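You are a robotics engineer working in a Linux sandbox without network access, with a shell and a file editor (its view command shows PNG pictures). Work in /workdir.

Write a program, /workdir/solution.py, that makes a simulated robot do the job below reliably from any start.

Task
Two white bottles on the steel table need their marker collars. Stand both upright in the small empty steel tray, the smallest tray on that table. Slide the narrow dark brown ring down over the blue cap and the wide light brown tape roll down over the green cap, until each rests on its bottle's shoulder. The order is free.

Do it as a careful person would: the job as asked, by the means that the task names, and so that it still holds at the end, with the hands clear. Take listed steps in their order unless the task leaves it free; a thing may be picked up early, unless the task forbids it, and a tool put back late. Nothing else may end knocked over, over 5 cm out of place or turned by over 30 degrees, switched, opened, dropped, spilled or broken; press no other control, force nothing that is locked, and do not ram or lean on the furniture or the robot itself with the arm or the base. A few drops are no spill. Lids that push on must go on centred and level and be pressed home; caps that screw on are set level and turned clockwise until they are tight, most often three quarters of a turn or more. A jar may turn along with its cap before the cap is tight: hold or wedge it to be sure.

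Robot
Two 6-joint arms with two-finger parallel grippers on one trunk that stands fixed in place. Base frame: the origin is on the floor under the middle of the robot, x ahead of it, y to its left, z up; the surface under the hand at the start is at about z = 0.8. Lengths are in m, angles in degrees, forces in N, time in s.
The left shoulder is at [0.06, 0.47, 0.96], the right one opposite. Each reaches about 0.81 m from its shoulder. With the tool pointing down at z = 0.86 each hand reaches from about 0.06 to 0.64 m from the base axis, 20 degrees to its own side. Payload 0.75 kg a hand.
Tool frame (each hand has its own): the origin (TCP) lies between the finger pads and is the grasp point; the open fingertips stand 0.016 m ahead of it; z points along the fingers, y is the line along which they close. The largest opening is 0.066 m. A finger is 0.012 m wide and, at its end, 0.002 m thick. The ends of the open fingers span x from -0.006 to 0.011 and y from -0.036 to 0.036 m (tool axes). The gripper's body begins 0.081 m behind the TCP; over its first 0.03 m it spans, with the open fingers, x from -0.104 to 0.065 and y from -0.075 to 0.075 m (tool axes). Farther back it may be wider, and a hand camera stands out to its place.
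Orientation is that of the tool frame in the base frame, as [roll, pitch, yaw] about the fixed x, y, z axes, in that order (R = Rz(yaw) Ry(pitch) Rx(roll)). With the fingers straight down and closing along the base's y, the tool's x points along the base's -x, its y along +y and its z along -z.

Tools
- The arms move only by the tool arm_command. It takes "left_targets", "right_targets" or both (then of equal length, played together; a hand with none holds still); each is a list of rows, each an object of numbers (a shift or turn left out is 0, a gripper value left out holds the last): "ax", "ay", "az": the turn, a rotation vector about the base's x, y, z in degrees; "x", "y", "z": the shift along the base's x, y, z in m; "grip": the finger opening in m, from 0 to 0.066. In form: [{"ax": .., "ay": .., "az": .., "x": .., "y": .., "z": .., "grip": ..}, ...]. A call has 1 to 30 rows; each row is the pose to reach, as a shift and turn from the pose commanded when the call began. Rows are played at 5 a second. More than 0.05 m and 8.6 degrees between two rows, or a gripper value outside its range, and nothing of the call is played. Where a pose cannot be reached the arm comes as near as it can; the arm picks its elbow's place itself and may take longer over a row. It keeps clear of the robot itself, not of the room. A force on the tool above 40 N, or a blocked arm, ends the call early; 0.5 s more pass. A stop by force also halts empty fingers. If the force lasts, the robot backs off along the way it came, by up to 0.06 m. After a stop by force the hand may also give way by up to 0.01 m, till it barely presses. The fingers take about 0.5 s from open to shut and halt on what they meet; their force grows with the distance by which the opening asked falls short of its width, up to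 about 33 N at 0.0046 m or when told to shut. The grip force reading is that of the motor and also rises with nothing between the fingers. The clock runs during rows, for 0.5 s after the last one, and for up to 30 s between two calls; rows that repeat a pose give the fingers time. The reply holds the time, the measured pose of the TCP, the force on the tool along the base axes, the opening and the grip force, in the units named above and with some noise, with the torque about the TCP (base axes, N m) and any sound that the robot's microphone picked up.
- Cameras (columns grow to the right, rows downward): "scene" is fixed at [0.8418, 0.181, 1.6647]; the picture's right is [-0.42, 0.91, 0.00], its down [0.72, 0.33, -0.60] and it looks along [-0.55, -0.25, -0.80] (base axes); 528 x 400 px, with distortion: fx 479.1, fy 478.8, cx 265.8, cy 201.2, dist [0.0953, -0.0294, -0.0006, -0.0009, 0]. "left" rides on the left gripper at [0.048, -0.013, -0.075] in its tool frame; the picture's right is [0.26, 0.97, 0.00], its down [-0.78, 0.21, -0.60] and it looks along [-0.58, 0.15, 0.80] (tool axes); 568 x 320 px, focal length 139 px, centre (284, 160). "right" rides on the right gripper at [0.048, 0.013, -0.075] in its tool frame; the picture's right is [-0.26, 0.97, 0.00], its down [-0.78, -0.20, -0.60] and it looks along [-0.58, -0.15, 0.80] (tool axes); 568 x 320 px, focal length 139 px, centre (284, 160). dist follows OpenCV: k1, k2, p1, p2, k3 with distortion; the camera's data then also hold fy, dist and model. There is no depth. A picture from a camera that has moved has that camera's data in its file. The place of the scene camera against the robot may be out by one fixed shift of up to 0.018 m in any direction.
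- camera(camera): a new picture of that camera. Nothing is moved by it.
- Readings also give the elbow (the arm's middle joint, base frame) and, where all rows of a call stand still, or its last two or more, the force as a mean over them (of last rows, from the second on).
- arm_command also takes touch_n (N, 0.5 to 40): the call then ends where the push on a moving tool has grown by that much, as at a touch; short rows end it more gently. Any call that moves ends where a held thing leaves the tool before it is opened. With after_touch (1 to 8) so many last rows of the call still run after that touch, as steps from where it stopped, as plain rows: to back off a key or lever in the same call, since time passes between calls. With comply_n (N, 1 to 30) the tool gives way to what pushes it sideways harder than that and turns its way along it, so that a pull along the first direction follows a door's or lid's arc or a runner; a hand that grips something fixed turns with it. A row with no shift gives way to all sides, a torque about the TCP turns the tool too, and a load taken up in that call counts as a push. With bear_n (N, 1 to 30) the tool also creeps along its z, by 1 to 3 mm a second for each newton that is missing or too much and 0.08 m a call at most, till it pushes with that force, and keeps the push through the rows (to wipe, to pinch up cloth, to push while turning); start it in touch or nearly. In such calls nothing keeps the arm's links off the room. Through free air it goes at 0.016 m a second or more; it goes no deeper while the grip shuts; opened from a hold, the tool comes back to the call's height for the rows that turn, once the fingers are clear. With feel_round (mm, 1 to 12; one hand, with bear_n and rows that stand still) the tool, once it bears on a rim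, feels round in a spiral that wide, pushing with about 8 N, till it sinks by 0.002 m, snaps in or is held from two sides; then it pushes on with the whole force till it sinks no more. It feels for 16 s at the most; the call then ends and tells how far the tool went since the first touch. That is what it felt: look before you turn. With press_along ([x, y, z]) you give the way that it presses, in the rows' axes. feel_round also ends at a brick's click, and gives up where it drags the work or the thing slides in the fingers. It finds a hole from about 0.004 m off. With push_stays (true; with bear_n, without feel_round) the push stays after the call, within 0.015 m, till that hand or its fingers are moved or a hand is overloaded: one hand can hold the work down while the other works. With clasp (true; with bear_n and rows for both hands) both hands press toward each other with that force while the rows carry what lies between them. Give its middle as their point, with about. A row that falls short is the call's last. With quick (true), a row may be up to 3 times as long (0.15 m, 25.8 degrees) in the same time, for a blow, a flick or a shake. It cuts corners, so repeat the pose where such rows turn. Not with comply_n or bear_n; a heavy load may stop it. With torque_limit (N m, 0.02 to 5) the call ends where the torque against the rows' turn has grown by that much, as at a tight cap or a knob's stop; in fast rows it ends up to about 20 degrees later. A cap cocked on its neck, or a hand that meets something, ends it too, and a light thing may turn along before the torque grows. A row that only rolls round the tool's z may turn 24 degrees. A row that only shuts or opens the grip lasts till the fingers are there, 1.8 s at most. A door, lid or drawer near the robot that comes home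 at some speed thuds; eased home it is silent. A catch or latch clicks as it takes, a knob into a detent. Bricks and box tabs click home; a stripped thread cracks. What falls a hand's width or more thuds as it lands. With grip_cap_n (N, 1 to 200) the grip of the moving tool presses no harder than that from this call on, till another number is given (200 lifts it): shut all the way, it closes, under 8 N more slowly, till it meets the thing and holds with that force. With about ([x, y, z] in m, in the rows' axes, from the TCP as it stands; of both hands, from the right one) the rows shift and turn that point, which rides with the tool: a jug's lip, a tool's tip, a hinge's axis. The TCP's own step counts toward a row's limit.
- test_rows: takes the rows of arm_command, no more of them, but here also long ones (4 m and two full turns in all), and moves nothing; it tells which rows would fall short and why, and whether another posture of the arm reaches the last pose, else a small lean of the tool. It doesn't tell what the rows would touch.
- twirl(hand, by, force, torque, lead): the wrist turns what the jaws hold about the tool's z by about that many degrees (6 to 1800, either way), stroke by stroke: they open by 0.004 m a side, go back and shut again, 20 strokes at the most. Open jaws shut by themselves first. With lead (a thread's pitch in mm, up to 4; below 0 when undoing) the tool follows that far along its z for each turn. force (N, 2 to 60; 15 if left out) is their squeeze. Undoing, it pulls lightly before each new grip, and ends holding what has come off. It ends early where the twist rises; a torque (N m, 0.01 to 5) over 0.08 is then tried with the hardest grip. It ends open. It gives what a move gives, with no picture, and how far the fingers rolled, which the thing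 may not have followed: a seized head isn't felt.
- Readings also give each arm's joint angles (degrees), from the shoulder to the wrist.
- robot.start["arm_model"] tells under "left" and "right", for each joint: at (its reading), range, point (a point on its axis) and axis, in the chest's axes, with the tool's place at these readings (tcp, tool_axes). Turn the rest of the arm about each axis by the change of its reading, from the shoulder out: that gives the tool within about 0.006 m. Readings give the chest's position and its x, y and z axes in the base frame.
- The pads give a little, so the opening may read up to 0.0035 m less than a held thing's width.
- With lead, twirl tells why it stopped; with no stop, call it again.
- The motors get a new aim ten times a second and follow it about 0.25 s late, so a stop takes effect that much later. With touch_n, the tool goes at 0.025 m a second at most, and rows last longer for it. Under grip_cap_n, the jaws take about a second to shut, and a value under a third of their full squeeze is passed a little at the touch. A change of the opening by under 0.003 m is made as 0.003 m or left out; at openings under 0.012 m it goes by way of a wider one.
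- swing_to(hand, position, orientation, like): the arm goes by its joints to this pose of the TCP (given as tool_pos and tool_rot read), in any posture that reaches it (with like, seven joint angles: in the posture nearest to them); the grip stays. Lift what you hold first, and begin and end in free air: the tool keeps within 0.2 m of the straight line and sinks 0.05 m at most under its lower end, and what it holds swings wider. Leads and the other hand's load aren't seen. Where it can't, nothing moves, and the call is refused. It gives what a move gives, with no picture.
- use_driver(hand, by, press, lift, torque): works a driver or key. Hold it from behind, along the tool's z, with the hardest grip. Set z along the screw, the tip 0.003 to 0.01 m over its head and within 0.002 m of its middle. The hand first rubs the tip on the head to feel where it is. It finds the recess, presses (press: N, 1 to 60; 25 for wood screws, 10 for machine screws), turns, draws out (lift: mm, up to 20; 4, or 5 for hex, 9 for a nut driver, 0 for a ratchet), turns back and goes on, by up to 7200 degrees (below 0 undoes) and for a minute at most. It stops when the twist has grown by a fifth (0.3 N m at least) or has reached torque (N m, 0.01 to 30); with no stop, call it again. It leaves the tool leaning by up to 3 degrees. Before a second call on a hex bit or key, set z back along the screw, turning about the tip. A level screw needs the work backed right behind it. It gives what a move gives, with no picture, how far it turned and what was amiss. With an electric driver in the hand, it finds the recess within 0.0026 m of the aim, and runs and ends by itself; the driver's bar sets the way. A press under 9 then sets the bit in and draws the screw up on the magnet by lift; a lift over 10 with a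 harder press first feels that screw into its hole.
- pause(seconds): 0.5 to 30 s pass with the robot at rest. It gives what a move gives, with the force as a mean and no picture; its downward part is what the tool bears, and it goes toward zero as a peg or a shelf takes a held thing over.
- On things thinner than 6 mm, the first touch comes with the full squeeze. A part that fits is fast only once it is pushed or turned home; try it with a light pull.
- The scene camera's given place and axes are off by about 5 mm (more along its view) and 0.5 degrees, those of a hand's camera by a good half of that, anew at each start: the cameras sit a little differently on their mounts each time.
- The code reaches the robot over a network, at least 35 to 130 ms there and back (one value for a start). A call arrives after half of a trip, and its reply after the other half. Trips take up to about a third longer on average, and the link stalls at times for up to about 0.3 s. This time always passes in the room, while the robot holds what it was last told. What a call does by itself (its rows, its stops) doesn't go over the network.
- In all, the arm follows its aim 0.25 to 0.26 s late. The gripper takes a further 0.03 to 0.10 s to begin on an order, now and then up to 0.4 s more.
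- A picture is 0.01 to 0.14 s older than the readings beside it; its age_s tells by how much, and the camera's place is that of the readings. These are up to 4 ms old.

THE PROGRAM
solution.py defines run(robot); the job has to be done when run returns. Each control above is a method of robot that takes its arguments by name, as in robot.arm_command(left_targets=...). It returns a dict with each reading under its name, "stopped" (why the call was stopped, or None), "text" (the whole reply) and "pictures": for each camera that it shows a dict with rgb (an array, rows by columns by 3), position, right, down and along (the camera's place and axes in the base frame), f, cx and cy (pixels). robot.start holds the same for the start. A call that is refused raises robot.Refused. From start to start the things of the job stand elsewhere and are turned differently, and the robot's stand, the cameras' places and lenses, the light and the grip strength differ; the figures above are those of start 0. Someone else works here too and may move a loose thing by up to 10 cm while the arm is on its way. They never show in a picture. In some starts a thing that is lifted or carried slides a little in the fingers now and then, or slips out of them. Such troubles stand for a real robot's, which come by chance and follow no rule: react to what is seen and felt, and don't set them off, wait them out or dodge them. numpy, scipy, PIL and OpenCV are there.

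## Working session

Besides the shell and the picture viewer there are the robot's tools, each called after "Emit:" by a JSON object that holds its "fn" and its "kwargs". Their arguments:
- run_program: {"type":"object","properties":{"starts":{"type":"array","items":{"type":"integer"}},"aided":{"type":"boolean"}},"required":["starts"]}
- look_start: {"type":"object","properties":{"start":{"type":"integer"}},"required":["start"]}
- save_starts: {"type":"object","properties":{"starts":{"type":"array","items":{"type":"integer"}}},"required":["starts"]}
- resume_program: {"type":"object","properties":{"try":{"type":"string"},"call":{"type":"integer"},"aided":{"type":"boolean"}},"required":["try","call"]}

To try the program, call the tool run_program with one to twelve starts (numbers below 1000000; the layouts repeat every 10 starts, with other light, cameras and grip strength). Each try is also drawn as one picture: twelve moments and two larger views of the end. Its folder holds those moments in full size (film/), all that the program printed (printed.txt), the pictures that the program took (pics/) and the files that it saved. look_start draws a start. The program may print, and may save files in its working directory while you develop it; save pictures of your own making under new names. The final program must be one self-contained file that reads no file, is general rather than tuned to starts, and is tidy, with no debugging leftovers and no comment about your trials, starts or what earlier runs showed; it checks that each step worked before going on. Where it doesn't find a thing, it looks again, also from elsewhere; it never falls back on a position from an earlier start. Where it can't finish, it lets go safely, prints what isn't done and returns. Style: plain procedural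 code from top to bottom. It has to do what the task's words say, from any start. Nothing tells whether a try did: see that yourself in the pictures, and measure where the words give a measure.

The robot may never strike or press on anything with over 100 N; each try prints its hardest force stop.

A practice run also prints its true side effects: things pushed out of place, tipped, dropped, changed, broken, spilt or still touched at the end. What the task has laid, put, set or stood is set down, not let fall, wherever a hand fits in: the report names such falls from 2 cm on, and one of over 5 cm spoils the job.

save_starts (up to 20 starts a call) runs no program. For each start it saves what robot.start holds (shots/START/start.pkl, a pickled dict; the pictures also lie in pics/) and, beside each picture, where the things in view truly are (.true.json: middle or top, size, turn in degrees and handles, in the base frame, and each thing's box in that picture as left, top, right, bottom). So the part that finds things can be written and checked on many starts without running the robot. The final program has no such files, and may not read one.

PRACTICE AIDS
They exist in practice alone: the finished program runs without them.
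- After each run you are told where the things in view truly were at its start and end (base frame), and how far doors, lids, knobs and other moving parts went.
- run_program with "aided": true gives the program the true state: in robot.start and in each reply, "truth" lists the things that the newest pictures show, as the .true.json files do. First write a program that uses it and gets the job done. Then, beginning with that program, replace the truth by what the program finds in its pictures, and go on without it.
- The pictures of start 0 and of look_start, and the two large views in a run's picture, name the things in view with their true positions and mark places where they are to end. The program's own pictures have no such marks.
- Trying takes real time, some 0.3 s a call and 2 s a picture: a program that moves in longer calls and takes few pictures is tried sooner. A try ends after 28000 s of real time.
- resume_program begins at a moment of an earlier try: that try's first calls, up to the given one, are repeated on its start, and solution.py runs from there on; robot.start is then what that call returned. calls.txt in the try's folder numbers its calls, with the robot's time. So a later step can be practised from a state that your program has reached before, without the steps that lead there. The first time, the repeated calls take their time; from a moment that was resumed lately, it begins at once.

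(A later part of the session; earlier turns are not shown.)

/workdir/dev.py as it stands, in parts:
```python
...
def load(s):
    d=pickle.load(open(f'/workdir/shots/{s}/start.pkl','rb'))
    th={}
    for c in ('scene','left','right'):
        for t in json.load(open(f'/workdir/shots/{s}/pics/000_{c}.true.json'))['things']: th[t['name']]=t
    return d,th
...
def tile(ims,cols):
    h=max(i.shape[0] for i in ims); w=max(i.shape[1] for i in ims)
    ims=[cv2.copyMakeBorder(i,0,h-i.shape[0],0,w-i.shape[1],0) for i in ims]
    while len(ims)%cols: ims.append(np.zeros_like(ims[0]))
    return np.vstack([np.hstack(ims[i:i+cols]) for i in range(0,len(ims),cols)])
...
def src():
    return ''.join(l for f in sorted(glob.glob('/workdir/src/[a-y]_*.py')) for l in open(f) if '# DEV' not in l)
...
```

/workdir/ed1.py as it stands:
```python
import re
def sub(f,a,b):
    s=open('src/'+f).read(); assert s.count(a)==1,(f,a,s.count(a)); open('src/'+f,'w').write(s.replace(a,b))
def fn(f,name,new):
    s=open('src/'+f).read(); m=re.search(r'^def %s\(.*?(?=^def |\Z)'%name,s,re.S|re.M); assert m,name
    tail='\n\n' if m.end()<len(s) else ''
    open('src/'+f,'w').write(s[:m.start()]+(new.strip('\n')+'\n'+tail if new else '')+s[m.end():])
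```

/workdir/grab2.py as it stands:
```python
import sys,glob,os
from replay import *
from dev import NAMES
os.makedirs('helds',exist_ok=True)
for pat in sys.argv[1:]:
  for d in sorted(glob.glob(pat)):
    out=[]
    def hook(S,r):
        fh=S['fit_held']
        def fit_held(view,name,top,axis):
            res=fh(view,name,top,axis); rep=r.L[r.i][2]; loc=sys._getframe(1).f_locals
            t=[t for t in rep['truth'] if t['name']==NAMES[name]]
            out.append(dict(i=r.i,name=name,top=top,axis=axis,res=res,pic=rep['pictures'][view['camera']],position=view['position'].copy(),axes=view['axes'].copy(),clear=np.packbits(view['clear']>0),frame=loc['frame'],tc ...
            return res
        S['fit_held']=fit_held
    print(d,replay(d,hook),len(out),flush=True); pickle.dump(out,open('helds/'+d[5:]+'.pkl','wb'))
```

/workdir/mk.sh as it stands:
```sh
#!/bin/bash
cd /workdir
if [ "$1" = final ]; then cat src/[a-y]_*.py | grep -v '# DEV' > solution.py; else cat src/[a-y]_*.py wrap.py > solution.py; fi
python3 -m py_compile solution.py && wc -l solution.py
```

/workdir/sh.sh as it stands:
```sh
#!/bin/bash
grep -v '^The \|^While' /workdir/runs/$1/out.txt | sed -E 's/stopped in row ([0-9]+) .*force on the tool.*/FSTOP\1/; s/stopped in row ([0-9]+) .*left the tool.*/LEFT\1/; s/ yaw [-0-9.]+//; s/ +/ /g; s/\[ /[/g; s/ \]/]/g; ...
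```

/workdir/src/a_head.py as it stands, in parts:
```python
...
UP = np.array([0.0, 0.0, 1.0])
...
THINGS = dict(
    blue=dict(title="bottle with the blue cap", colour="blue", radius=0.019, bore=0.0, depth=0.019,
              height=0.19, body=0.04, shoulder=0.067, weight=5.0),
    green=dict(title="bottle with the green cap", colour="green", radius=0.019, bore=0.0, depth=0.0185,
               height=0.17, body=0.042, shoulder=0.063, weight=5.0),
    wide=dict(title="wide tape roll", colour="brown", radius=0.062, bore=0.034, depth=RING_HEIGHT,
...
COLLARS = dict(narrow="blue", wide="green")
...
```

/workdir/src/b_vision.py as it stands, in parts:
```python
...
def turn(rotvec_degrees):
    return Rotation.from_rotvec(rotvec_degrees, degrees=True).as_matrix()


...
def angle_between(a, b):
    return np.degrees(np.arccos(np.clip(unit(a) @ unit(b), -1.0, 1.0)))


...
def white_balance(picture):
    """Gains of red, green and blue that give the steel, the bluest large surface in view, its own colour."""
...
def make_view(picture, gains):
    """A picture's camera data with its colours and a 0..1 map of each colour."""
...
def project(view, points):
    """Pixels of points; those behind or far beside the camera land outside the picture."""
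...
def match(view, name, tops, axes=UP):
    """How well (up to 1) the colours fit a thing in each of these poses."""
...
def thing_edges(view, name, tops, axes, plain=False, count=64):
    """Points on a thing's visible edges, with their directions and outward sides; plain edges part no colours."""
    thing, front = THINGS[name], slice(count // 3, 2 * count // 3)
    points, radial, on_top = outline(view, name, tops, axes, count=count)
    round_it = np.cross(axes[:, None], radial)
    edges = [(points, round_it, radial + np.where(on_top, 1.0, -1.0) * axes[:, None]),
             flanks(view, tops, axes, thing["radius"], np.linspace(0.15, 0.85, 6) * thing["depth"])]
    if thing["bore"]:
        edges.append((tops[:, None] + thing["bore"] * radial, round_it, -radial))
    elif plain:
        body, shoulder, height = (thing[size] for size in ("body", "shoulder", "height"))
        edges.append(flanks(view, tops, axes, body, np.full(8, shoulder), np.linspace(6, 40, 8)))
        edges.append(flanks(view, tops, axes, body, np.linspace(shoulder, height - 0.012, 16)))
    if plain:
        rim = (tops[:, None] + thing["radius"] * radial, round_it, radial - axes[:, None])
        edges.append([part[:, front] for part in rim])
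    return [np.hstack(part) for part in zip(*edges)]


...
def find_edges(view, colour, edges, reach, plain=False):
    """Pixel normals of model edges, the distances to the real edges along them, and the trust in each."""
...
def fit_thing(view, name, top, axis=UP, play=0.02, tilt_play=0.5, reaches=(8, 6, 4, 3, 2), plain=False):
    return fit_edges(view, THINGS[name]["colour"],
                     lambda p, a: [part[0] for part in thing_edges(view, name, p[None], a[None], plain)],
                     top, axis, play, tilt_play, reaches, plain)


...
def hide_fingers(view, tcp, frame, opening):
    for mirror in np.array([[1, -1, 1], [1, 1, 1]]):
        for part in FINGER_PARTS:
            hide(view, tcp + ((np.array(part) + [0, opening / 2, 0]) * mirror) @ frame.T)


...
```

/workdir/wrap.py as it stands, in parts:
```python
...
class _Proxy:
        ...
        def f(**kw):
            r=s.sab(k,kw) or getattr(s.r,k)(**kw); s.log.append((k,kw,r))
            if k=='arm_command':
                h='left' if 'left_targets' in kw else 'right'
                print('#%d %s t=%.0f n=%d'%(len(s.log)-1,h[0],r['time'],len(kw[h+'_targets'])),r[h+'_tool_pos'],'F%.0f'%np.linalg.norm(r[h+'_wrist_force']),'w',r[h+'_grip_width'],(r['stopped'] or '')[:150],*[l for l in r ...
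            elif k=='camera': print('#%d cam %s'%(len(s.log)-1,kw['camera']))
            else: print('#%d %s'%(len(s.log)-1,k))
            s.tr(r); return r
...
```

```bash
cd /workdir && export OMP_NUM_THREADS=1 OPENBLAS_NUM_THREADS=1; python grab2.py 'runs/048*' | tr '\n' ' '; cat > hd6.py <<'E'
import sys
from dev import *
exec(src())
_G={}
def mk(run,c):
    if run not in _G:
        L=pickle.load(open(f'runs/{run}/log.pkl','rb')); g={}
        for k,kw,r in L:
            if k=='camera' and kw['camera'] not in g: g[kw['camera']]=white_balance(r['pictures'][kw['camera']])
        _G[run]=[g.get(kw.get('camera')) for k,kw,r in L]
    v=make_view(c['pic'],_G[run][c['i']]); v.update(position=c['position'],axes=c['axes']); hide_fingers(v,np.zeros(3),np.eye(3),c['width']); return v
def draw(c,v,top,axis,k=2):
    im=cv2.resize(np.clip(c['pic']['rgb'][:,:,::-1]*1.5,0,255).astype(np.uint8),None,fx=k,fy=k,interpolation=cv2.INTER_CUBIC)
    e=[p[0] for p in thing_edges(v,c['name'],top[None],axis[None],True)]
    n,o,t,vis=find_edges(dict(v,brown=v['warm']),THINGS[c['name']]['colour'],e,4,True)
    for p,oo,tt,vv in zip(project(v,e[0]),o,t,vis):
        cv2.circle(im,tuple(((p+.5)*k).astype(int).tolist()),2,(255,0,0) if not vv else (0,255,0) if tt>.3 and abs(oo)<1.2 else (0,255,255) if tt>.3 else (0,0,255),-1)
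    return im[:460,100:700]
if __name__=='__main__':
    run='048_start21002'; ims=[]
    for c in pickle.load(open(f'helds/{run}.pkl','rb')):
        if c['i'] not in (118,120,123,127): continue
        v=mk(run,c); t,a,s=c['res']; ims.append(draw(c,v,t,a)); print(c['i'],'true',c['true']['tilt'],'got',t*1000,a*57,s,angle_between(c['frame']@a,UP))
        g=np.random.default_rng(0); F=[]
        for _ in range(60):
            r=fit_thing(dict(v,brown=v['warm']),'narrow',t+g.normal(0,.006,3),turn(g.normal(0,10,3))@a,[.008,.004,.008],8,(24,20,16,12,10,8,6,4,3))
            F.append(fit_thing(dict(v,brown=v['warm']),'narrow',r[0],r[1],[.002,.001,.002],2,(6,4,3,2),True))
        t,a,s=max(F,key=lambda f:f[2]); ims.append(draw(c,v,t,a)); print('   best',t*1000,a*57,s,angle_between(c['frame']@a,UP))
    cv2.imwrite('v/z.png',cv2.resize(tile(ims[::2]+ims[1::2],4),None,fx=.66,fy=.66,interpolation=cv2.INTER_AREA))
E
python hd6.py; sed -n 5,9p src/e_plan.py
```

```text
runs/048_start21002 (138, 139) 19 runs/048_start21017 (152, 153) 16 runs/048_start21019 (100, 101) 17 runs/048_start21030 (98, 99) 16 runs/048_start21071 (120, 121) 19 runs/048_start21099 (103, 104) 16 runs/048_start21118 (142, 143) 16 runs/048_start21133 (98, 99) 16 runs/048_start21139 (98, 99) 16 runs/048_start21156 (112, 113) 16 runs/048_start30222 (186, 187) 26 runs/048_start31117 (135, 136) 17 118 true 5 got [ -1.4 -42.    2. ] [-46.5  -6.7 -32.3] 0.6046511627906976 12.286910363302347
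   best [ -1.5 -42.1   2.7] [-46.9  -6.9 -31.7] 0.6 13.0361034532109
120 true 15 got [ -0.4 -43.5   1.5] [-46.7  -6.2 -32.1] 0.5714285714285714 1.9319371588652139
   best [  0.2 -44.5  14.9] [-50.7  -1.5 -26. ] 0.7446808510638298 10.240752014623594
123 true 16 got [  0.4 -44.7  12.1] [-49.6  -1.8 -28. ] 0.6774193548387096 6.9785191811322385
   best [  1.3 -46.1  14.8] [-51.1  -0.8 -25.2] 0.7448979591836735 10.158355134599331
127 true 22 got [  1.1 -46.   14.3] [-51.6   1.5 -24.3] 0.7171717171717171 0.41654375777360436
   best [  0.3 -44.7   9.7] [-49.1  -3.7 -28.8] 0.7701149425287356 7.225318724128091
def grasp_offset(grasp, frame, axis):
    """From the TCP to the top of a thing held by its cap or, on one side, by its wall."""
    thing = THINGS[grasp["name"]]
    return 0.005 * frame[:, 2] + grasp["side"] * (thing["radius"] + thing["bore"]) / 2 * frame[:, 1] + 0.01 * axis
```

View /workdir/v/z.png

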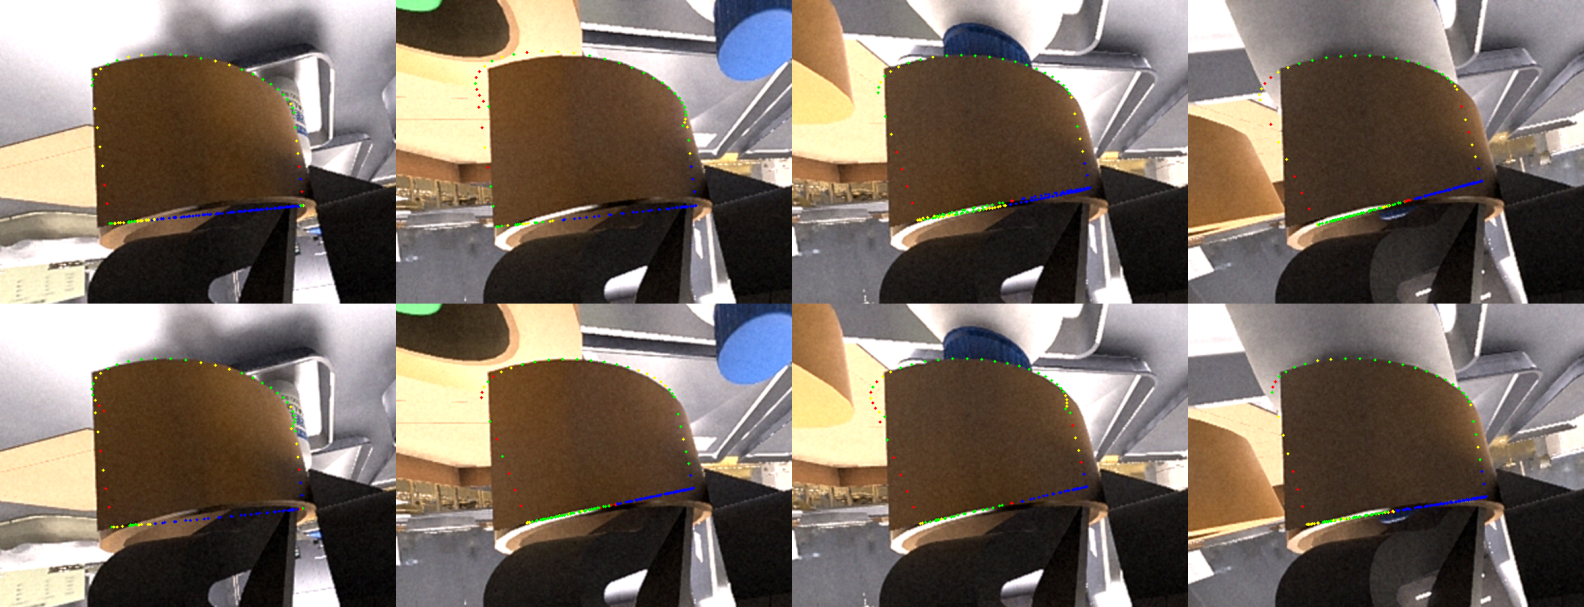

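```bash
cd /workdir && export OMP_NUM_THREADS=1 OPENBLAS_NUM_THREADS=1; cat > hd7.py <<'E'
from hd6 import *
from multiprocessing import Pool
H=((0, 0, 0), (5, 0, 0), (-5, 0, 0), (0, 0, 6), (0, 0, -6), (0, 10, 0), (0, -10, 0))
def all_fits(view,name,top,axis,H):
    view = dict(view, brown=view["warm"]); fits=[]
    for x, tilt, z in H:
        rough = fit_thing(view, name, top + [x / 1000, 0, z / 1000], turn([0, tilt, 0]) @ axis,[0.008, 0.002, 0.008], 8, (24, 20, 16, 12, 10, 8, 6, 4, 3))
        fits.append(fit_thing(view, name, rough[0], rough[1], [0.002, 0.001, 0.002], 2, (6, 4, 3, 2), True))
    return fits
H2=((0,0,-12),(0,20,0),(0,-20,0),(5,0,-8),(5,10,-8),(5,-10,-8))
def one(f):
    run=f[6:-4]; out=[]
    for c in pickle.load(open(f,'rb')):
        if c['name'] not in COLLARS or not c['true']: continue
        v=mk(run,c); F=all_fits(v,c['name'],c['top'],c['axis'],H+H2)
        out.append((run,c['i'],c['name'],c['true'].get('tilt',0),np.array([(s,10*np.linalg.norm(t-c['top'])+angle_between(a,c['axis'])/200,1000*(v['position']-t)@a,angle_between(c['frame']@a,UP),match(v,c['name'],t[None],a[None])[0]) for t,a,s in F]),1000*(v['position']-c['top'])@c['axis']))
    return out
if __name__=='__main__':
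    R=sum(Pool(2).map(one,sorted(glob.glob('helds/*.pkl')),1),[]); pickle.dump(R,open('hd7.pkl','wb'))
E
time python hd7.py; cat > hd8.py <<'E'
import pickle,numpy as np
np.set_printoptions(precision=2,suppress=True,linewidth=200)
R=pickle.load(open('hd7.pkl','rb'))
ramp=lambda v,a,b:np.clip((v-a)/(b-a),0,1)
for n in ('narrow','wide'):
    A=[r for r in R if r[2]==n]
    for nm,N,key in (('old',7,lambda f:f[:,0]-f[:,1]),('pen',7,lambda f:f[:,0]-f[:,1]-.3*ramp(f[:,2],8,3)),('pen13',13,lambda f:f[:,0]-f[:,1]-.3*ramp(f[:,2],8,3)),('match',7,lambda f:f[:,0]-f[:,1]+f[:,4])):
        B=[r[4][key(r[4][:N]).argmax()] for r in A]; e=np.array([abs(b[3]-r[3]) for b,r in zip(B,A)])
        print(n,nm,len(A),np.percentile(e,[50,90,99,100]),'edge-on',sum(b[2]<5 for b in B),[(r[0][4:],r[1],round(x)) for r,x in zip(A,e) if x>4])
for r in R:
    if r[0]=='048_start21002' and r[1] in(118,120): print(r[1],r[3],r[5]); print(r[4].T)
E
python hd8.py
```

```text
multiprocessing.pool.RemoteTraceback: 
"""
Traceback (most recent call last):
  File "/workdir/hd7.py", line 15, in one
    v=mk(run,c); F=all_fits(v,c['name'],c['top'],c['axis'],H+H2)
  File "/workdir/hd6.py", line 7, in mk
    L=pickle.load(open(f'runs/{run}/log.pkl','rb')); g={}
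                  ~~~~^^^^^^^^^^^^^^^^^^^^^^^^^^^^
FileNotFoundError: [Errno 2] No such file or directory: 'runs/018_start59/log.pkl'
"""

The above exception was the direct cause of the following exception:

Traceback (most recent call last):
  File "/workdir/hd7.py", line 19, in <module>
    R=sum(Pool(2).map(one,sorted(glob.glob('helds/*.pkl')),1),[]); pickle.dump(R,open('hd7.pkl','wb'))
          ~~~~~~~~~~~^^^^^^^^^^^^^^^^^^^^^^^^^^^^^^^^^^^^^^^^
FileNotFoundError: [Errno 2] No such file or directory: 'runs/018_start59/log.pkl'

real	2m6.937s
user	3m57.304s
sys	0m4.105s
Traceback (most recent call last):
  File "/workdir/hd8.py", line 3, in <module>
    R=pickle.load(open('hd7.pkl','rb'))
                  ~~~~^^^^^^^^^^^^^^^^
FileNotFoundError: [Errno 2] No such file or directory: 'hd7.pkl'
```

```bash
cd /workdir && export OMP_NUM_THREADS=1 OPENBLAS_NUM_THREADS=1; python - <<'E'
s=open('hd7.py').read()
s=s.replace("    for c in pickle.load(open(f,'rb')):","    if not os.path.exists(f'runs/{run}/log.pkl'): return []\n    for c in pickle.load(open(f,'rb')):")
open('hd7.py','w').write(s)
from ed1 import *
sub('e_plan.py','''    return 0.005 * frame[:, 2] + grasp["side"] * (thing["radius"] + thing["bore"]) / 2 * frame[:, 1] + 0.01 * axis
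''','''    if thing["bore"]:
        return grasp["side"] * (thing["radius"] + thing["bore"]) / 2 * frame[:, 1] - 0.005 * frame[:, 2]
    return 0.005 * frame[:, 2] + 0.01 * axis
''')
E
./mk.sh; time python hd7.py; python hd8.py
```

```text
1337 solution.py
narrow old 311 [ 0.46  1.07  8.85 21.58] edge-on 6 [('start65', 102, 5), ('start65', 104, 4), ('start20002', 122, 5), ('start21002', 118, 7), ('start21002', 120, 13), ('start21002', 123, 9), ('start21002', 125, 12), ('start21002', 127, 22)]
narrow pen 311 [ 0.46  1.07  8.66 21.58] edge-on 5 [('start65', 102, 5), ('start65', 104, 4), ('start20002', 122, 5), ('start21002', 120, 13), ('start21002', 123, 9), ('start21002', 125, 12), ('start21002', 127, 22)]
narrow pen13 311 [ 0.46  1.07  8.66 21.58] edge-on 5 [('start65', 102, 5), ('start21002', 120, 12), ('start21002', 123, 9), ('start21002', 125, 18), ('start21002', 127, 22)]
narrow match 311 [ 0.47  1.14 11.3  21.58] edge-on 9 [('start65', 102, 6), ('start65', 104, 4), ('start8666', 94, 6), ('start20002', 122, 5), ('start20002', 129, 12), ('start21002', 118, 9), ('start21002', 120, 13), ('start21002', 123, 7), ('start21002', 125, 18), ('start21002', 127, 22)]
wide old 323 [0.74 1.73 2.76 3.36] edge-on 0 []
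wide pen 323 [0.74 1.73 2.76 3.36] edge-on 0 []
wide pen13 323 [0.72 1.68 2.68 3.26] edge-on 0 []
wide match 323 [ 0.76  1.77  3.37 13.58] edge-on 3 [('start44', 95, 14), ('start44', 101, 10), ('start49', 79, 7)]
118 5 15.495752837976132
[[ 0.6   0.46  0.42  0.52  0.4   0.62  0.37  0.41  0.52  0.27  0.39  0.61  0.4 ]
 [ 0.14  0.14  0.08  0.19  0.09  0.16  0.09  0.09  0.16  0.24  0.09  0.16  0.26]
 [ 0.15  1.38 11.57  1.26 11.24 -1.27 10.39 10.28 -0.84 36.09 11.26 -1.38 22.8 ]
 [12.29 11.73  2.83 14.04  2.31 13.64  2.7   2.75 13.52 18.35  2.3  13.68 13.53]
 [ 0.36  0.35  0.45  0.48  0.22  0.67  0.22  0.22  0.67  0.53  0.21  0.67  0.3 ]]
120 15 -0.606590009411858
[[ 0.53  0.57  0.53  0.5   0.52  0.46  0.48  0.55  0.6   0.46  0.56  0.47  0.46]
 [ 0.02  0.02  0.02  0.13  0.03  0.04  0.04  0.05  0.03  0.09  0.04  0.04  0.08]
 [ 2.49 -0.2   2.34  2.53  2.21  0.44  0.17  1.66 -0.15  3.22  0.27  0.03  3.43]
 [ 1.37  1.93  1.4   9.55  1.63  3.05  1.22  0.55  2.87  3.56  1.04  1.41  2.61]
 [ 0.33  0.43  0.33  0.52  0.34  0.36  0.37  0.34  0.49  0.37  0.35  0.37  0.37]]
real	2m6.012s
user	3m56.122s
sys	0m3.438s
```

Emit:
{"fn": "run_program", "kwargs": {"starts": [21002,30222,20002,322,544,51,63,74,49,56], "aided": true}}

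```text
start 21002: the program ran to its end; ended at 156 s after 121 calls; force stops 0; side effects: none; picture: runs/049_start21002/film.png
truly, at the start (base frame, m): saline bottle middle [0.526, 0.084, 0.895], turned -88.0 degrees; steel tray top [0.611, -0.17, 0.804], turned -91.0 degrees; nearly spent tape roll middle [0.302, -0.12, 0.824], turned -158.0 degrees; peptone bottle middle [0.492, -0.535, 0.885], turned 68.0 degrees; spare tape roll middle [0.317, -0.446, 0.824], turned -74.0 degrees; steel freezing tray middle [0.611, -0.17, 0.821], turned -91.0 degrees
truly, at the end (base frame, m): saline bottle middle [0.579, -0.099, 0.899], turned -132.0 degrees; steel tray top [0.611, -0.17, 0.804], turned -91.0 degrees; nearly spent tape roll middle [0.577, -0.101, 0.967], turned 134.0 degrees; peptone bottle middle [0.58, -0.238, 0.889], turned 99.0 degrees; spare tape roll middle [0.579, -0.238, 0.954], turned -88.0 degrees
truly, parts that move: third carton front flap turns from 90 (shut) to 0 (open) degrees: 0 at the start, 0 to 0 on the way, 0 at the end; third carton lid turns from 90 (shut) to 0 (open) degrees: -0 at the start, -0 to -0 on the way, -0 at the end; third carton left flap turns from 90 (shut) to 0 (open) degrees: -0 at the start, -0 to -0 on the way, -0 at the end

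start 30222: the program ran to its end; ended at 247 s after 194 calls; force stops 0; side effects: none; picture: runs/049_start30222/film.png
truly, at the start (base frame, m): saline bottle middle [0.526, 0.084, 0.895], turned -88.0 degrees; steel tray top [0.611, -0.17, 0.804], turned -91.0 degrees; nearly spent tape roll middle [0.302, -0.12, 0.824], turned -158.0 degrees; peptone bottle middle [0.492, -0.535, 0.885], turned 68.0 degrees; spare tape roll middle [0.317, -0.446, 0.824], turned -74.0 degrees
truly, at the end (base frame, m): saline bottle middle [0.584, -0.1, 0.899], turned -132.0 degrees; steel tray top [0.611, -0.17, 0.804], turned -91.0 degrees; nearly spent tape roll middle [0.583, -0.101, 0.967], turned 130.0 degrees; peptone bottle middle [0.578, -0.237, 0.889], turned 32.0 degrees; spare tape roll middle [0.579, -0.238, 0.954], turned -106.0 degrees
truly, parts that move: third carton front flap turns from 90 (shut) to 0 (open) degrees: 0 at the start, 0 to 0.1 on the way, 0 at the end; third carton lid turns from 90 (shut) to 0 (open) degrees: -0 at the start, -0 to -0 on the way, -0 at the end; third carton left flap turns from 90 (shut) to 0 (open) degrees: -0 at the start, -0 to -0 on the way, -0 at the end
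#16 r t=16 n=26 [0.5166, -0.4465, 1.0302] F8 w 0.0 stopped in row 8 (right hand): the held thing left the tool
TROUBLE green it slipped out of the fingers
TROUBLE narrow it could not be lined up with the cap

start 20002: the program ran to its end; ended at 149 s after 121 calls; force stops 0; side effects: none; picture: runs/049_start20002/film.png
truly, at the start (base frame, m): saline bottle middle [0.526, 0.084, 0.895], turned -88.0 degrees; steel tray top [0.611, -0.17, 0.804], turned -91.0 degrees; nearly spent tape roll middle [0.302, -0.12, 0.824], turned -158.0 degrees; peptone bottle middle [0.492, -0.535, 0.885], turned 68.0 degrees; spare tape roll middle [0.317, -0.446, 0.824], turned -74.0 degrees
truly, at the end (base frame, m): saline bottle middle [0.577, -0.099, 0.899], turned -165.0 degrees; steel tray top [0.611, -0.17, 0.804], turned -91.0 degrees; nearly spent tape roll middle [0.574, -0.102, 0.967], turned 137.0 degrees; peptone bottle middle [0.564, -0.232, 0.889], turned 106.0 degrees; spare tape roll middle [0.564, -0.233, 0.954], turned -82.0 degrees
truly, parts that move: third carton front flap turns from 90 (shut) to 0 (open) degrees: 0 at the start, 0 to 0 on the way, 0 at the end; third carton lid turns from 90 (shut) to 0 (open) degrees: -0 at the start, -0 to -0 on the way, -0 at the end; third carton left flap turns from 90 (shut) to 0 (open) degrees: -0 at the start, -0 to -0 on the way, -0 at the end

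start 322: the program ran to its end; ended at 223 s after 165 calls; force stops 0; side effects: none; picture: runs/049_start322/film.png
truly, at the start (base frame, m): saline bottle middle [0.526, 0.084, 0.895], turned -88.0 degrees; steel tray top [0.611, -0.17, 0.804], turned -91.0 degrees; nearly spent tape roll middle [0.302, -0.12, 0.824], turned -158.0 degrees; peptone bottle middle [0.492, -0.535, 0.885], turned 68.0 degrees; spare tape roll middle [0.317, -0.446, 0.824], turned -74.0 degrees; third carton front flap middle [0.572, -0.641, 0.802], turned to 0.0 degrees (shut 90.0, open 0.0)
truly, at the end (base frame, m): saline bottle middle [0.584, -0.1, 0.899], turned -132.0 degrees; steel tray top [0.611, -0.17, 0.804], turned -91.0 degrees; nearly spent tape roll middle [0.584, -0.102, 0.967], turned 132.0 degrees; peptone bottle middle [0.575, -0.235, 0.889], turned 103.0 degrees; spare tape roll middle [0.576, -0.235, 0.954], turned -103.0 degrees
truly, parts that move: third carton front flap turns from 90 (shut) to 0 (open) degrees: 0 at the start, 0 to 0 on the way, 0 at the end; third carton lid turns from 90 (shut) to 0 (open) degrees: -0 at the start, -0 to -0 on the way, -0 at the end; third carton left flap turns from 90 (shut) to 0 (open) degrees: -0 at the start, -0 to -0 on the way, -0 at the end
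#56 r t=70 n=5 [0.3191, 0.056, 1.063] F2 w 0.0 stopped in row 5 (right hand): the held thing left the tool; th
TROUBLE blue it slipped out of the fingers
#72 r t=96 n=5 [0.3171, 0.0584, 1.0624] F2 w 0.0 stopped in row 5 (right hand): the held thing left the tool;
TROUBLE blue it slipped out of the fingers
TROUBLE wide it is no longer where it was

start 544: the program ran to its end; ended at 148 s after 116 calls; force stops 0; side effects: none; picture: runs/049_start544/film.png
truly, at the start (base frame, m): saline bottle middle [0.371, 0.382, 0.895], turned -111.0 degrees; steel tray top [0.527, 0.072, 0.804], turned 98.0 degrees; nearly spent tape roll middle [0.255, 0.164, 0.824], turned -10.0 degrees; peptone bottle middle [0.476, -0.256, 0.885], turned -148.0 degrees; spare tape roll middle [0.271, -0.064, 0.824], turned -80.0 degrees; steel freezing tray middle [0.527, 0.072, 0.821], turned 98.0 degrees
truly, at the end (base frame, m): saline bottle middle [0.478, 0.133, 0.899], turned -133.0 degrees; steel tray top [0.527, 0.072, 0.804], turned 98.0 degrees; nearly spent tape roll middle [0.478, 0.133, 0.967], turned 43.0 degrees; peptone bottle middle [0.509, 0.002, 0.889], turned -103.0 degrees; spare tape roll middle [0.509, 0.0, 0.954], turned -129.0 degrees
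truly, parts that move: third carton left flap turns from 90 (shut) to 0 (open) degrees: -0 at the start, -0 to -0 on the way, -0 at the end
#14 r t=18 n=4 [0.4751, -0.2573, 1.035] F2 w 0.0 stopped in row 4 (right hand): the held thing left the tool;
TROUBLE green it slipped out of the fingers

start 51: the program ran to its end; ended at 200 s after 153 calls; force stops 0; side effects: none; picture: runs/049_start51/film.png
truly, at the start (base frame, m): saline bottle middle [0.414, 0.379, 0.895], turned -87.0 degrees; steel tray top [0.536, 0.136, 0.804], turned 100.0 degrees; nearly spent tape roll middle [0.253, 0.389, 0.824], turned 84.0 degrees; peptone bottle middle [0.39, -0.173, 0.885], turned -79.0 degrees; spare tape roll middle [0.269, 0.083, 0.824], turned 100.0 degrees; steel freezing tray middle [0.536, 0.136, 0.821], turned 100.0 degrees; steel cup middle [0.607, 0.484, 0.851], turned 5.0 degrees
truly, at the end (base frame, m): saline bottle middle [0.489, 0.201, 0.899], turned -105.0 degrees; steel tray top [0.536, 0.136, 0.804], turned 100.0 degrees; nearly spent tape roll middle [0.489, 0.202, 0.967], turned 123.0 degrees; peptone bottle middle [0.516, 0.067, 0.889], turned -30.0 degrees; spare tape roll middle [0.515, 0.068, 0.954], turned 30.0 degrees
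truly, parts that move: third carton left flap turns from 90 (shut) to 0 (open) degrees: -0 at the start, -0 to -0 on the way, -0 at the end
TROUBLE wide it is no longer where it was
#93 l t=120 n=12 [0.3539, 0.0086, 0.9326] F7 w 0.0 stopped in row 5 (left hand): the held thing left the tool;
TROUBLE wide it slipped out of the fingers

start 63: the program ran to its end; ended at 196 s after 151 calls; force stops 0; side effects: none; picture: runs/049_start63/film.png
truly, at the start (base frame, m): saline bottle middle [0.314, 0.367, 0.895], turned 6.0 degrees; steel tray top [0.528, 0.05, 0.804], turned 79.0 degrees; nearly spent tape roll middle [0.275, 0.165, 0.824], turned -49.0 degrees; peptone bottle middle [0.465, -0.266, 0.885], turned -12.0 degrees; spare tape roll middle [0.262, -0.059, 0.824], turned 9.0 degrees; steel freezing tray middle [0.528, 0.05, 0.821], turned 79.0 degrees
truly, at the end (base frame, m): saline bottle middle [0.501, 0.136, 0.899], turned 35.0 degrees; steel tray top [0.528, 0.05, 0.804], turned 79.0 degrees; nearly spent tape roll middle [0.503, 0.137, 0.967], turned 12.0 degrees; peptone bottle middle [0.48, -0.003, 0.889], turned 24.0 degrees; spare tape roll middle [0.48, -0.005, 0.954], turned -31.0 degrees; steel cup middle [0.607, 0.462, 0.851], turned 5.0 degrees
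truly, parts that move: third carton left flap turns from 90 (shut) to 0 (open) degrees: -0 at the start, -0 to -0 on the way, -0 at the end; third carton front flap turns from 90 (shut) to 0 (open) degrees: 0 at the start, 0 to 0 on the way, 0 at the end; third carton lid turns from 90 (shut) to 0 (open) degrees: -0 at the start, -0 to -0 on the way, -0 at the end
TROUBLE wide it could not be lined up with the cap
TROUBLE wide it is no longer where it was

start 74: the program ran to its end; ended at 169 s after 136 calls; force stops 0; side effects: none; picture: runs/049_start74/film.png
truly, at the start (base frame, m): saline bottle middle [0.371, 0.382, 0.895], turned -111.0 degrees; steel tray top [0.527, 0.072, 0.804], turned 98.0 degrees; nearly spent tape roll middle [0.255, 0.164, 0.824], turned -10.0 degrees; peptone bottle middle [0.476, -0.256, 0.885], turned -148.0 degrees; spare tape roll middle [0.271, -0.064, 0.824], turned -80.0 degrees; steel freezing tray middle [0.527, 0.072, 0.821], turned 98.0 degrees
truly, at the end (base frame, m): saline bottle middle [0.468, 0.126, 0.899], turned -137.0 degrees; nearly spent tape roll middle [0.468, 0.127, 0.967], turned 37.0 degrees; peptone bottle middle [0.508, -0.014, 0.889], turned -175.0 degrees; spare tape roll middle [0.507, -0.016, 0.954], turned -100.0 degrees; steel cup middle [0.607, 0.433, 0.851], turned 5.0 degrees
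truly, parts that move: third carton left flap turns from 90 (shut) to 0 (open) degrees: -0 at the start, -0 to -0 on the way, -0 at the end
#35 l t=42 n=4 [0.3703, 0.3752, 1.0578] F5 w 0.0 stopped in row 4 (left hand): the held thing left the tool; t
TROUBLE blue it slipped out of the fingers
#74 r t=90 n=13 [0.3158, -0.0508, 0.9963] F4 w 0.0 stopped in row 10 (right hand): the held thing left the too
TROUBLE wide it slipped out of the fingers

start 49: the program ran to its end; ended at 119 s after 98 calls; force stops 0; side effects: none; picture: runs/049_start49/film.png
truly, at the start (base frame, m): saline bottle middle [0.358, 0.407, 0.895], turned 65.0 degrees; steel tray top [0.506, 0.059, 0.804], turned 87.0 degrees; nearly spent tape roll middle [0.251, 0.236, 0.824], turned 22.0 degrees; peptone bottle middle [0.535, -0.238, 0.885], turned -64.0 degrees; spare tape roll middle [0.278, -0.027, 0.824], turned 58.0 degrees; steel freezing tray middle [0.506, 0.059, 0.821], turned 87.0 degrees
truly, at the end (base frame, m): saline bottle middle [0.478, 0.129, 0.899], turned 39.0 degrees; steel tray top [0.506, 0.059, 0.804], turned 87.0 degrees; nearly spent tape roll middle [0.478, 0.131, 0.967], turned 68.0 degrees; peptone bottle middle [0.459, -0.009, 0.889], turned -43.0 degrees; spare tape roll middle [0.46, -0.01, 0.954], turned -11.0 degrees
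truly, parts that move: third carton left flap turns from 90 (shut) to 0 (open) degrees: -0 at the start, -0 to -0 on the way, -0 at the end

start 56: the program ran to its end; ended at 128 s after 98 calls; force stops 0; side effects: none; picture: runs/049_start56/film.png
truly, at the start (base frame, m): saline bottle middle [0.307, 0.205, 0.895], turned 38.0 degrees; steel tray top [0.532, -0.065, 0.804], turned 80.0 degrees; nearly spent tape roll middle [0.262, 0.041, 0.824], turned 47.0 degrees; peptone bottle middle [0.474, -0.326, 0.885], turned 166.0 degrees; spare tape roll middle [0.275, -0.29, 0.824], turned 142.0 degrees; steel freezing tray middle [0.532, -0.065, 0.821], turned 80.0 degrees
truly, at the end (base frame, m): saline bottle middle [0.514, 0.002, 0.899], turned 55.0 degrees; steel tray top [0.532, -0.065, 0.804], turned 80.0 degrees; nearly spent tape roll middle [0.514, 0.004, 0.967], turned 99.0 degrees; peptone bottle middle [0.481, -0.129, 0.889], turned -173.0 degrees; spare tape roll middle [0.485, -0.128, 0.954], turned 106.0 degrees; third carton front flap middle [0.521, -0.59, 0.802], turned to 0.0 degrees (shut 90.0, open 0.0)
truly, parts that move: third carton front flap turns from 90 (shut) to 0 (open) degrees: 0 at the start, 0 to 0 on the way, 0 at the end; third carton left flap turns from 90 (shut) to 0 (open) degrees: -0 at the start, -0 to -0 on the way, -0 at the end; third carton lid turns from 90 (shut) to 0 (open) degrees: -0 at the start, -0 to -0 on the way, -0 at the end
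```

```bash
cd /workdir; export OMP_NUM_THREADS=1 OPENBLAS_NUM_THREADS=1; python an45.py 'runs/049*'; for s in 30222 63; do echo "== $s"; ./sh.sh 049_start$s | grep -B11 "could not be lined" | cut -c1-210; done
```

```text
narrow 20 n=1 shift  2.0/ 2.0 w  4.2/ 4.2  4.2/ 4.2 lift tilt  0.0/ 0.0 end tilt  1.0/ 1.0 slips 0 lineup 0
narrow 25 n=3 shift  2.8/ 3.2 w  5.1/ 5.5  5.1/ 5.5 lift tilt  1.0/ 3.0 end tilt  1.0/ 2.0 slips 0 lineup 0
narrow 30 n=1 shift  8.1/ 8.1 w  5.1/ 5.1  5.1/ 5.1 lift tilt  6.0/ 6.0 end tilt  3.0/ 3.0 slips 0 lineup 0
narrow 45 n=6 shift  3.1/ 4.6 w  7.8/ 8.9  7.7/ 8.9 lift tilt  2.5/17.0 end tilt  3.0/ 5.0 slips 0 lineup 1
wide 30 n=4 shift  1.1/ 2.2 w 27.8/28.1 27.5/27.8 lift tilt  2.5/12.0 end tilt  1.0/ 4.0 slips 0 lineup 0
wide 40 n=1 shift  5.0/ 5.0 w 27.3/27.3 26.5/26.5 lift tilt  2.0/ 2.0 end tilt  1.0/ 1.0 slips 0 lineup 0
wide 45 n=7 shift  2.0/ 4.1 w 29.1/30.0 27.4/30.0 lift tilt  1.0/ 6.0 end tilt  2.0/ 2.0 slips 2 lineup 1
[]
== 30222
PLAN narrow right 1 45 13.9 None
#133 r t=169 n=18 [.348 -.172 1.073] F15 w .065 
#134 r t=171 n=5 [.349 -.169 .927] F7 w .038  |#135 spot right narrow [.304 -.118 .849] .74 .73 1
#136 r t=172 n=4 [.345 -.135 .882] F12 w .038  |#137 spot right narrow [.306 -.119 .849] .96 .88 0
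#138 r t=174 n=4 [.339 -.108 .846] F13 w .038  |#139 spot right narrow [.306 -.119 .849] .70 .67 0
#140 r t=175 n=1 [.339 -.107 .846] F11 w .007 
#141 r t=178 n=12 [.338 -.107 1.057] F9 w .005  TRUE narrow [.298 -.105 1.035] tilt 17 |#142 held narrow slid [-4. -. 4.] 17 [.305 -.112 1.059] tilt 17 .98
#143 r t=181 n=12 [.559 -.069 1.058] F30 w .005  TRUE narrow [.541 -.034 1.036] tilt 8 |#144 held narrow slid [. -. .] 0 [.544 -.037 1.06] tilt 8 .93 spot right blue [.587 -.101 .992] .98 1.00 2
#145 r t=182 n=2 [.560 -.070 1.056] F35 w .005  TRUE narrow [.543 -.034 1.035] tilt 9 |#146 held narrow slid [-. -. -.] 0 [.545 -.037 1.06] tilt 9 .93 spot right blue [.587 -.1 .993] .98 .97 2
#147 r t=184 n=2 [.559 -.071 1.056] F34 w .005  TRUE narrow [.541 -.034 1.036] tilt 9 |#148 held narrow slid [-. . .] 0 [.543 -.037 1.061] tilt 9 .92 spot right blue [.587 -.1 .993] .98 .99 2
#149 r t=185 n=2 [.560 -.072 1.065] F20 w .005  TRUE narrow [.542 -.036 1.045] tilt 10 |#150 held narrow slid [. -. .] 0 [.544 -.038 1.07] tilt 10 .92 spot right blue [.587 -.1 .993] .98 .97 2
TROUBLE narrow it could not be lined up with the cap
== 63
PLAN wide right 1 45 8.0 None
#49 r t=63 n=17 [.311 -.116 1.072] F15 w .066 
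#50 r t=65 n=5 [.313 -.111 .924] F7 w .062  |#51 spot right wide [.263 -.061 .849] .93 .87 2
#52 r t=66 n=4 [.315 -.078 .879] F14 w .062  |#53 spot right wide [.26 -.061 .849] .81 .69 2
#54 r t=68 n=4 [.310 -.056 .845] F15 w .062  |#55 spot right wide [.26 -.062 .849] .56 .60 2
#56 r t=69 n=1 [.311 -.055 .845] F12 w .03 
#57 r t=72 n=12 [.307 -.051 1.059] F12 w .03  TRUE wide [.26 -.058 1.036] tilt 1 |#58 held wide slid [1. 1. -1.] 2 [.257 -.062 1.061] tilt 3 .48
#59 r t=74 n=9 [.445 .032 1.056] F28 w .028  TRUE wide [.415 .07 1.031] tilt 15 |#60 held wide slid [1. 2. 8.] 16 [.406 .066 1.053] tilt 16 .60 spot right green [.479 -.006 .976] .98 .92 2
#61 r t=76 n=2 [.445 .028 1.062] F31 w .028  TRUE wide [.413 .064 1.039] tilt 9 |#62 held wide slid [-. 1. -1.] 2 [.405 .061 1.064] tilt 11 .63 spot right green [.477 -.005 .974] .98 1.00 2
#63 r t=77 n=2 [.445 .028 1.062] F9 w .028  |#64 held wide slid [. -. -.] 1 [.405 .061 1.064] tilt 11 .65 spot right green [.477 -.005 .974] .98 1.00 2
#65 r t=78 n=2 [.444 .027 1.060] F16 w .028  TRUE wide [.411 .063 1.037] tilt 8 |#66 held wide slid [1. . 1.] 2 [.404 .06 1.06] tilt 9 .63 spot right green [.477 -.005 .974] .98 1.00 3
TROUBLE wide it could not be lined up with the cap
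```

```bash
cd /workdir && cat mk.sh && ./mk.sh final && wc -l solution.py && awk 'length>120' solution.py | head && grep -n -i "dev\b\|trial\|debug\|truth\|imwrite\|open(" solution.py; python -m pyflakes solution.py 2>&1 | head
```

```text
#!/bin/bash
cd /workdir
if [ "$1" = final ]; then cat src/[a-y]_*.py | grep -v '# DEV' > solution.py; else cat src/[a-y]_*.py wrap.py > solution.py; fi
python3 -m py_compile solution.py && wc -l solution.py
1269 solution.py
1269 solution.py
python3.13: No module named pyflakes
```

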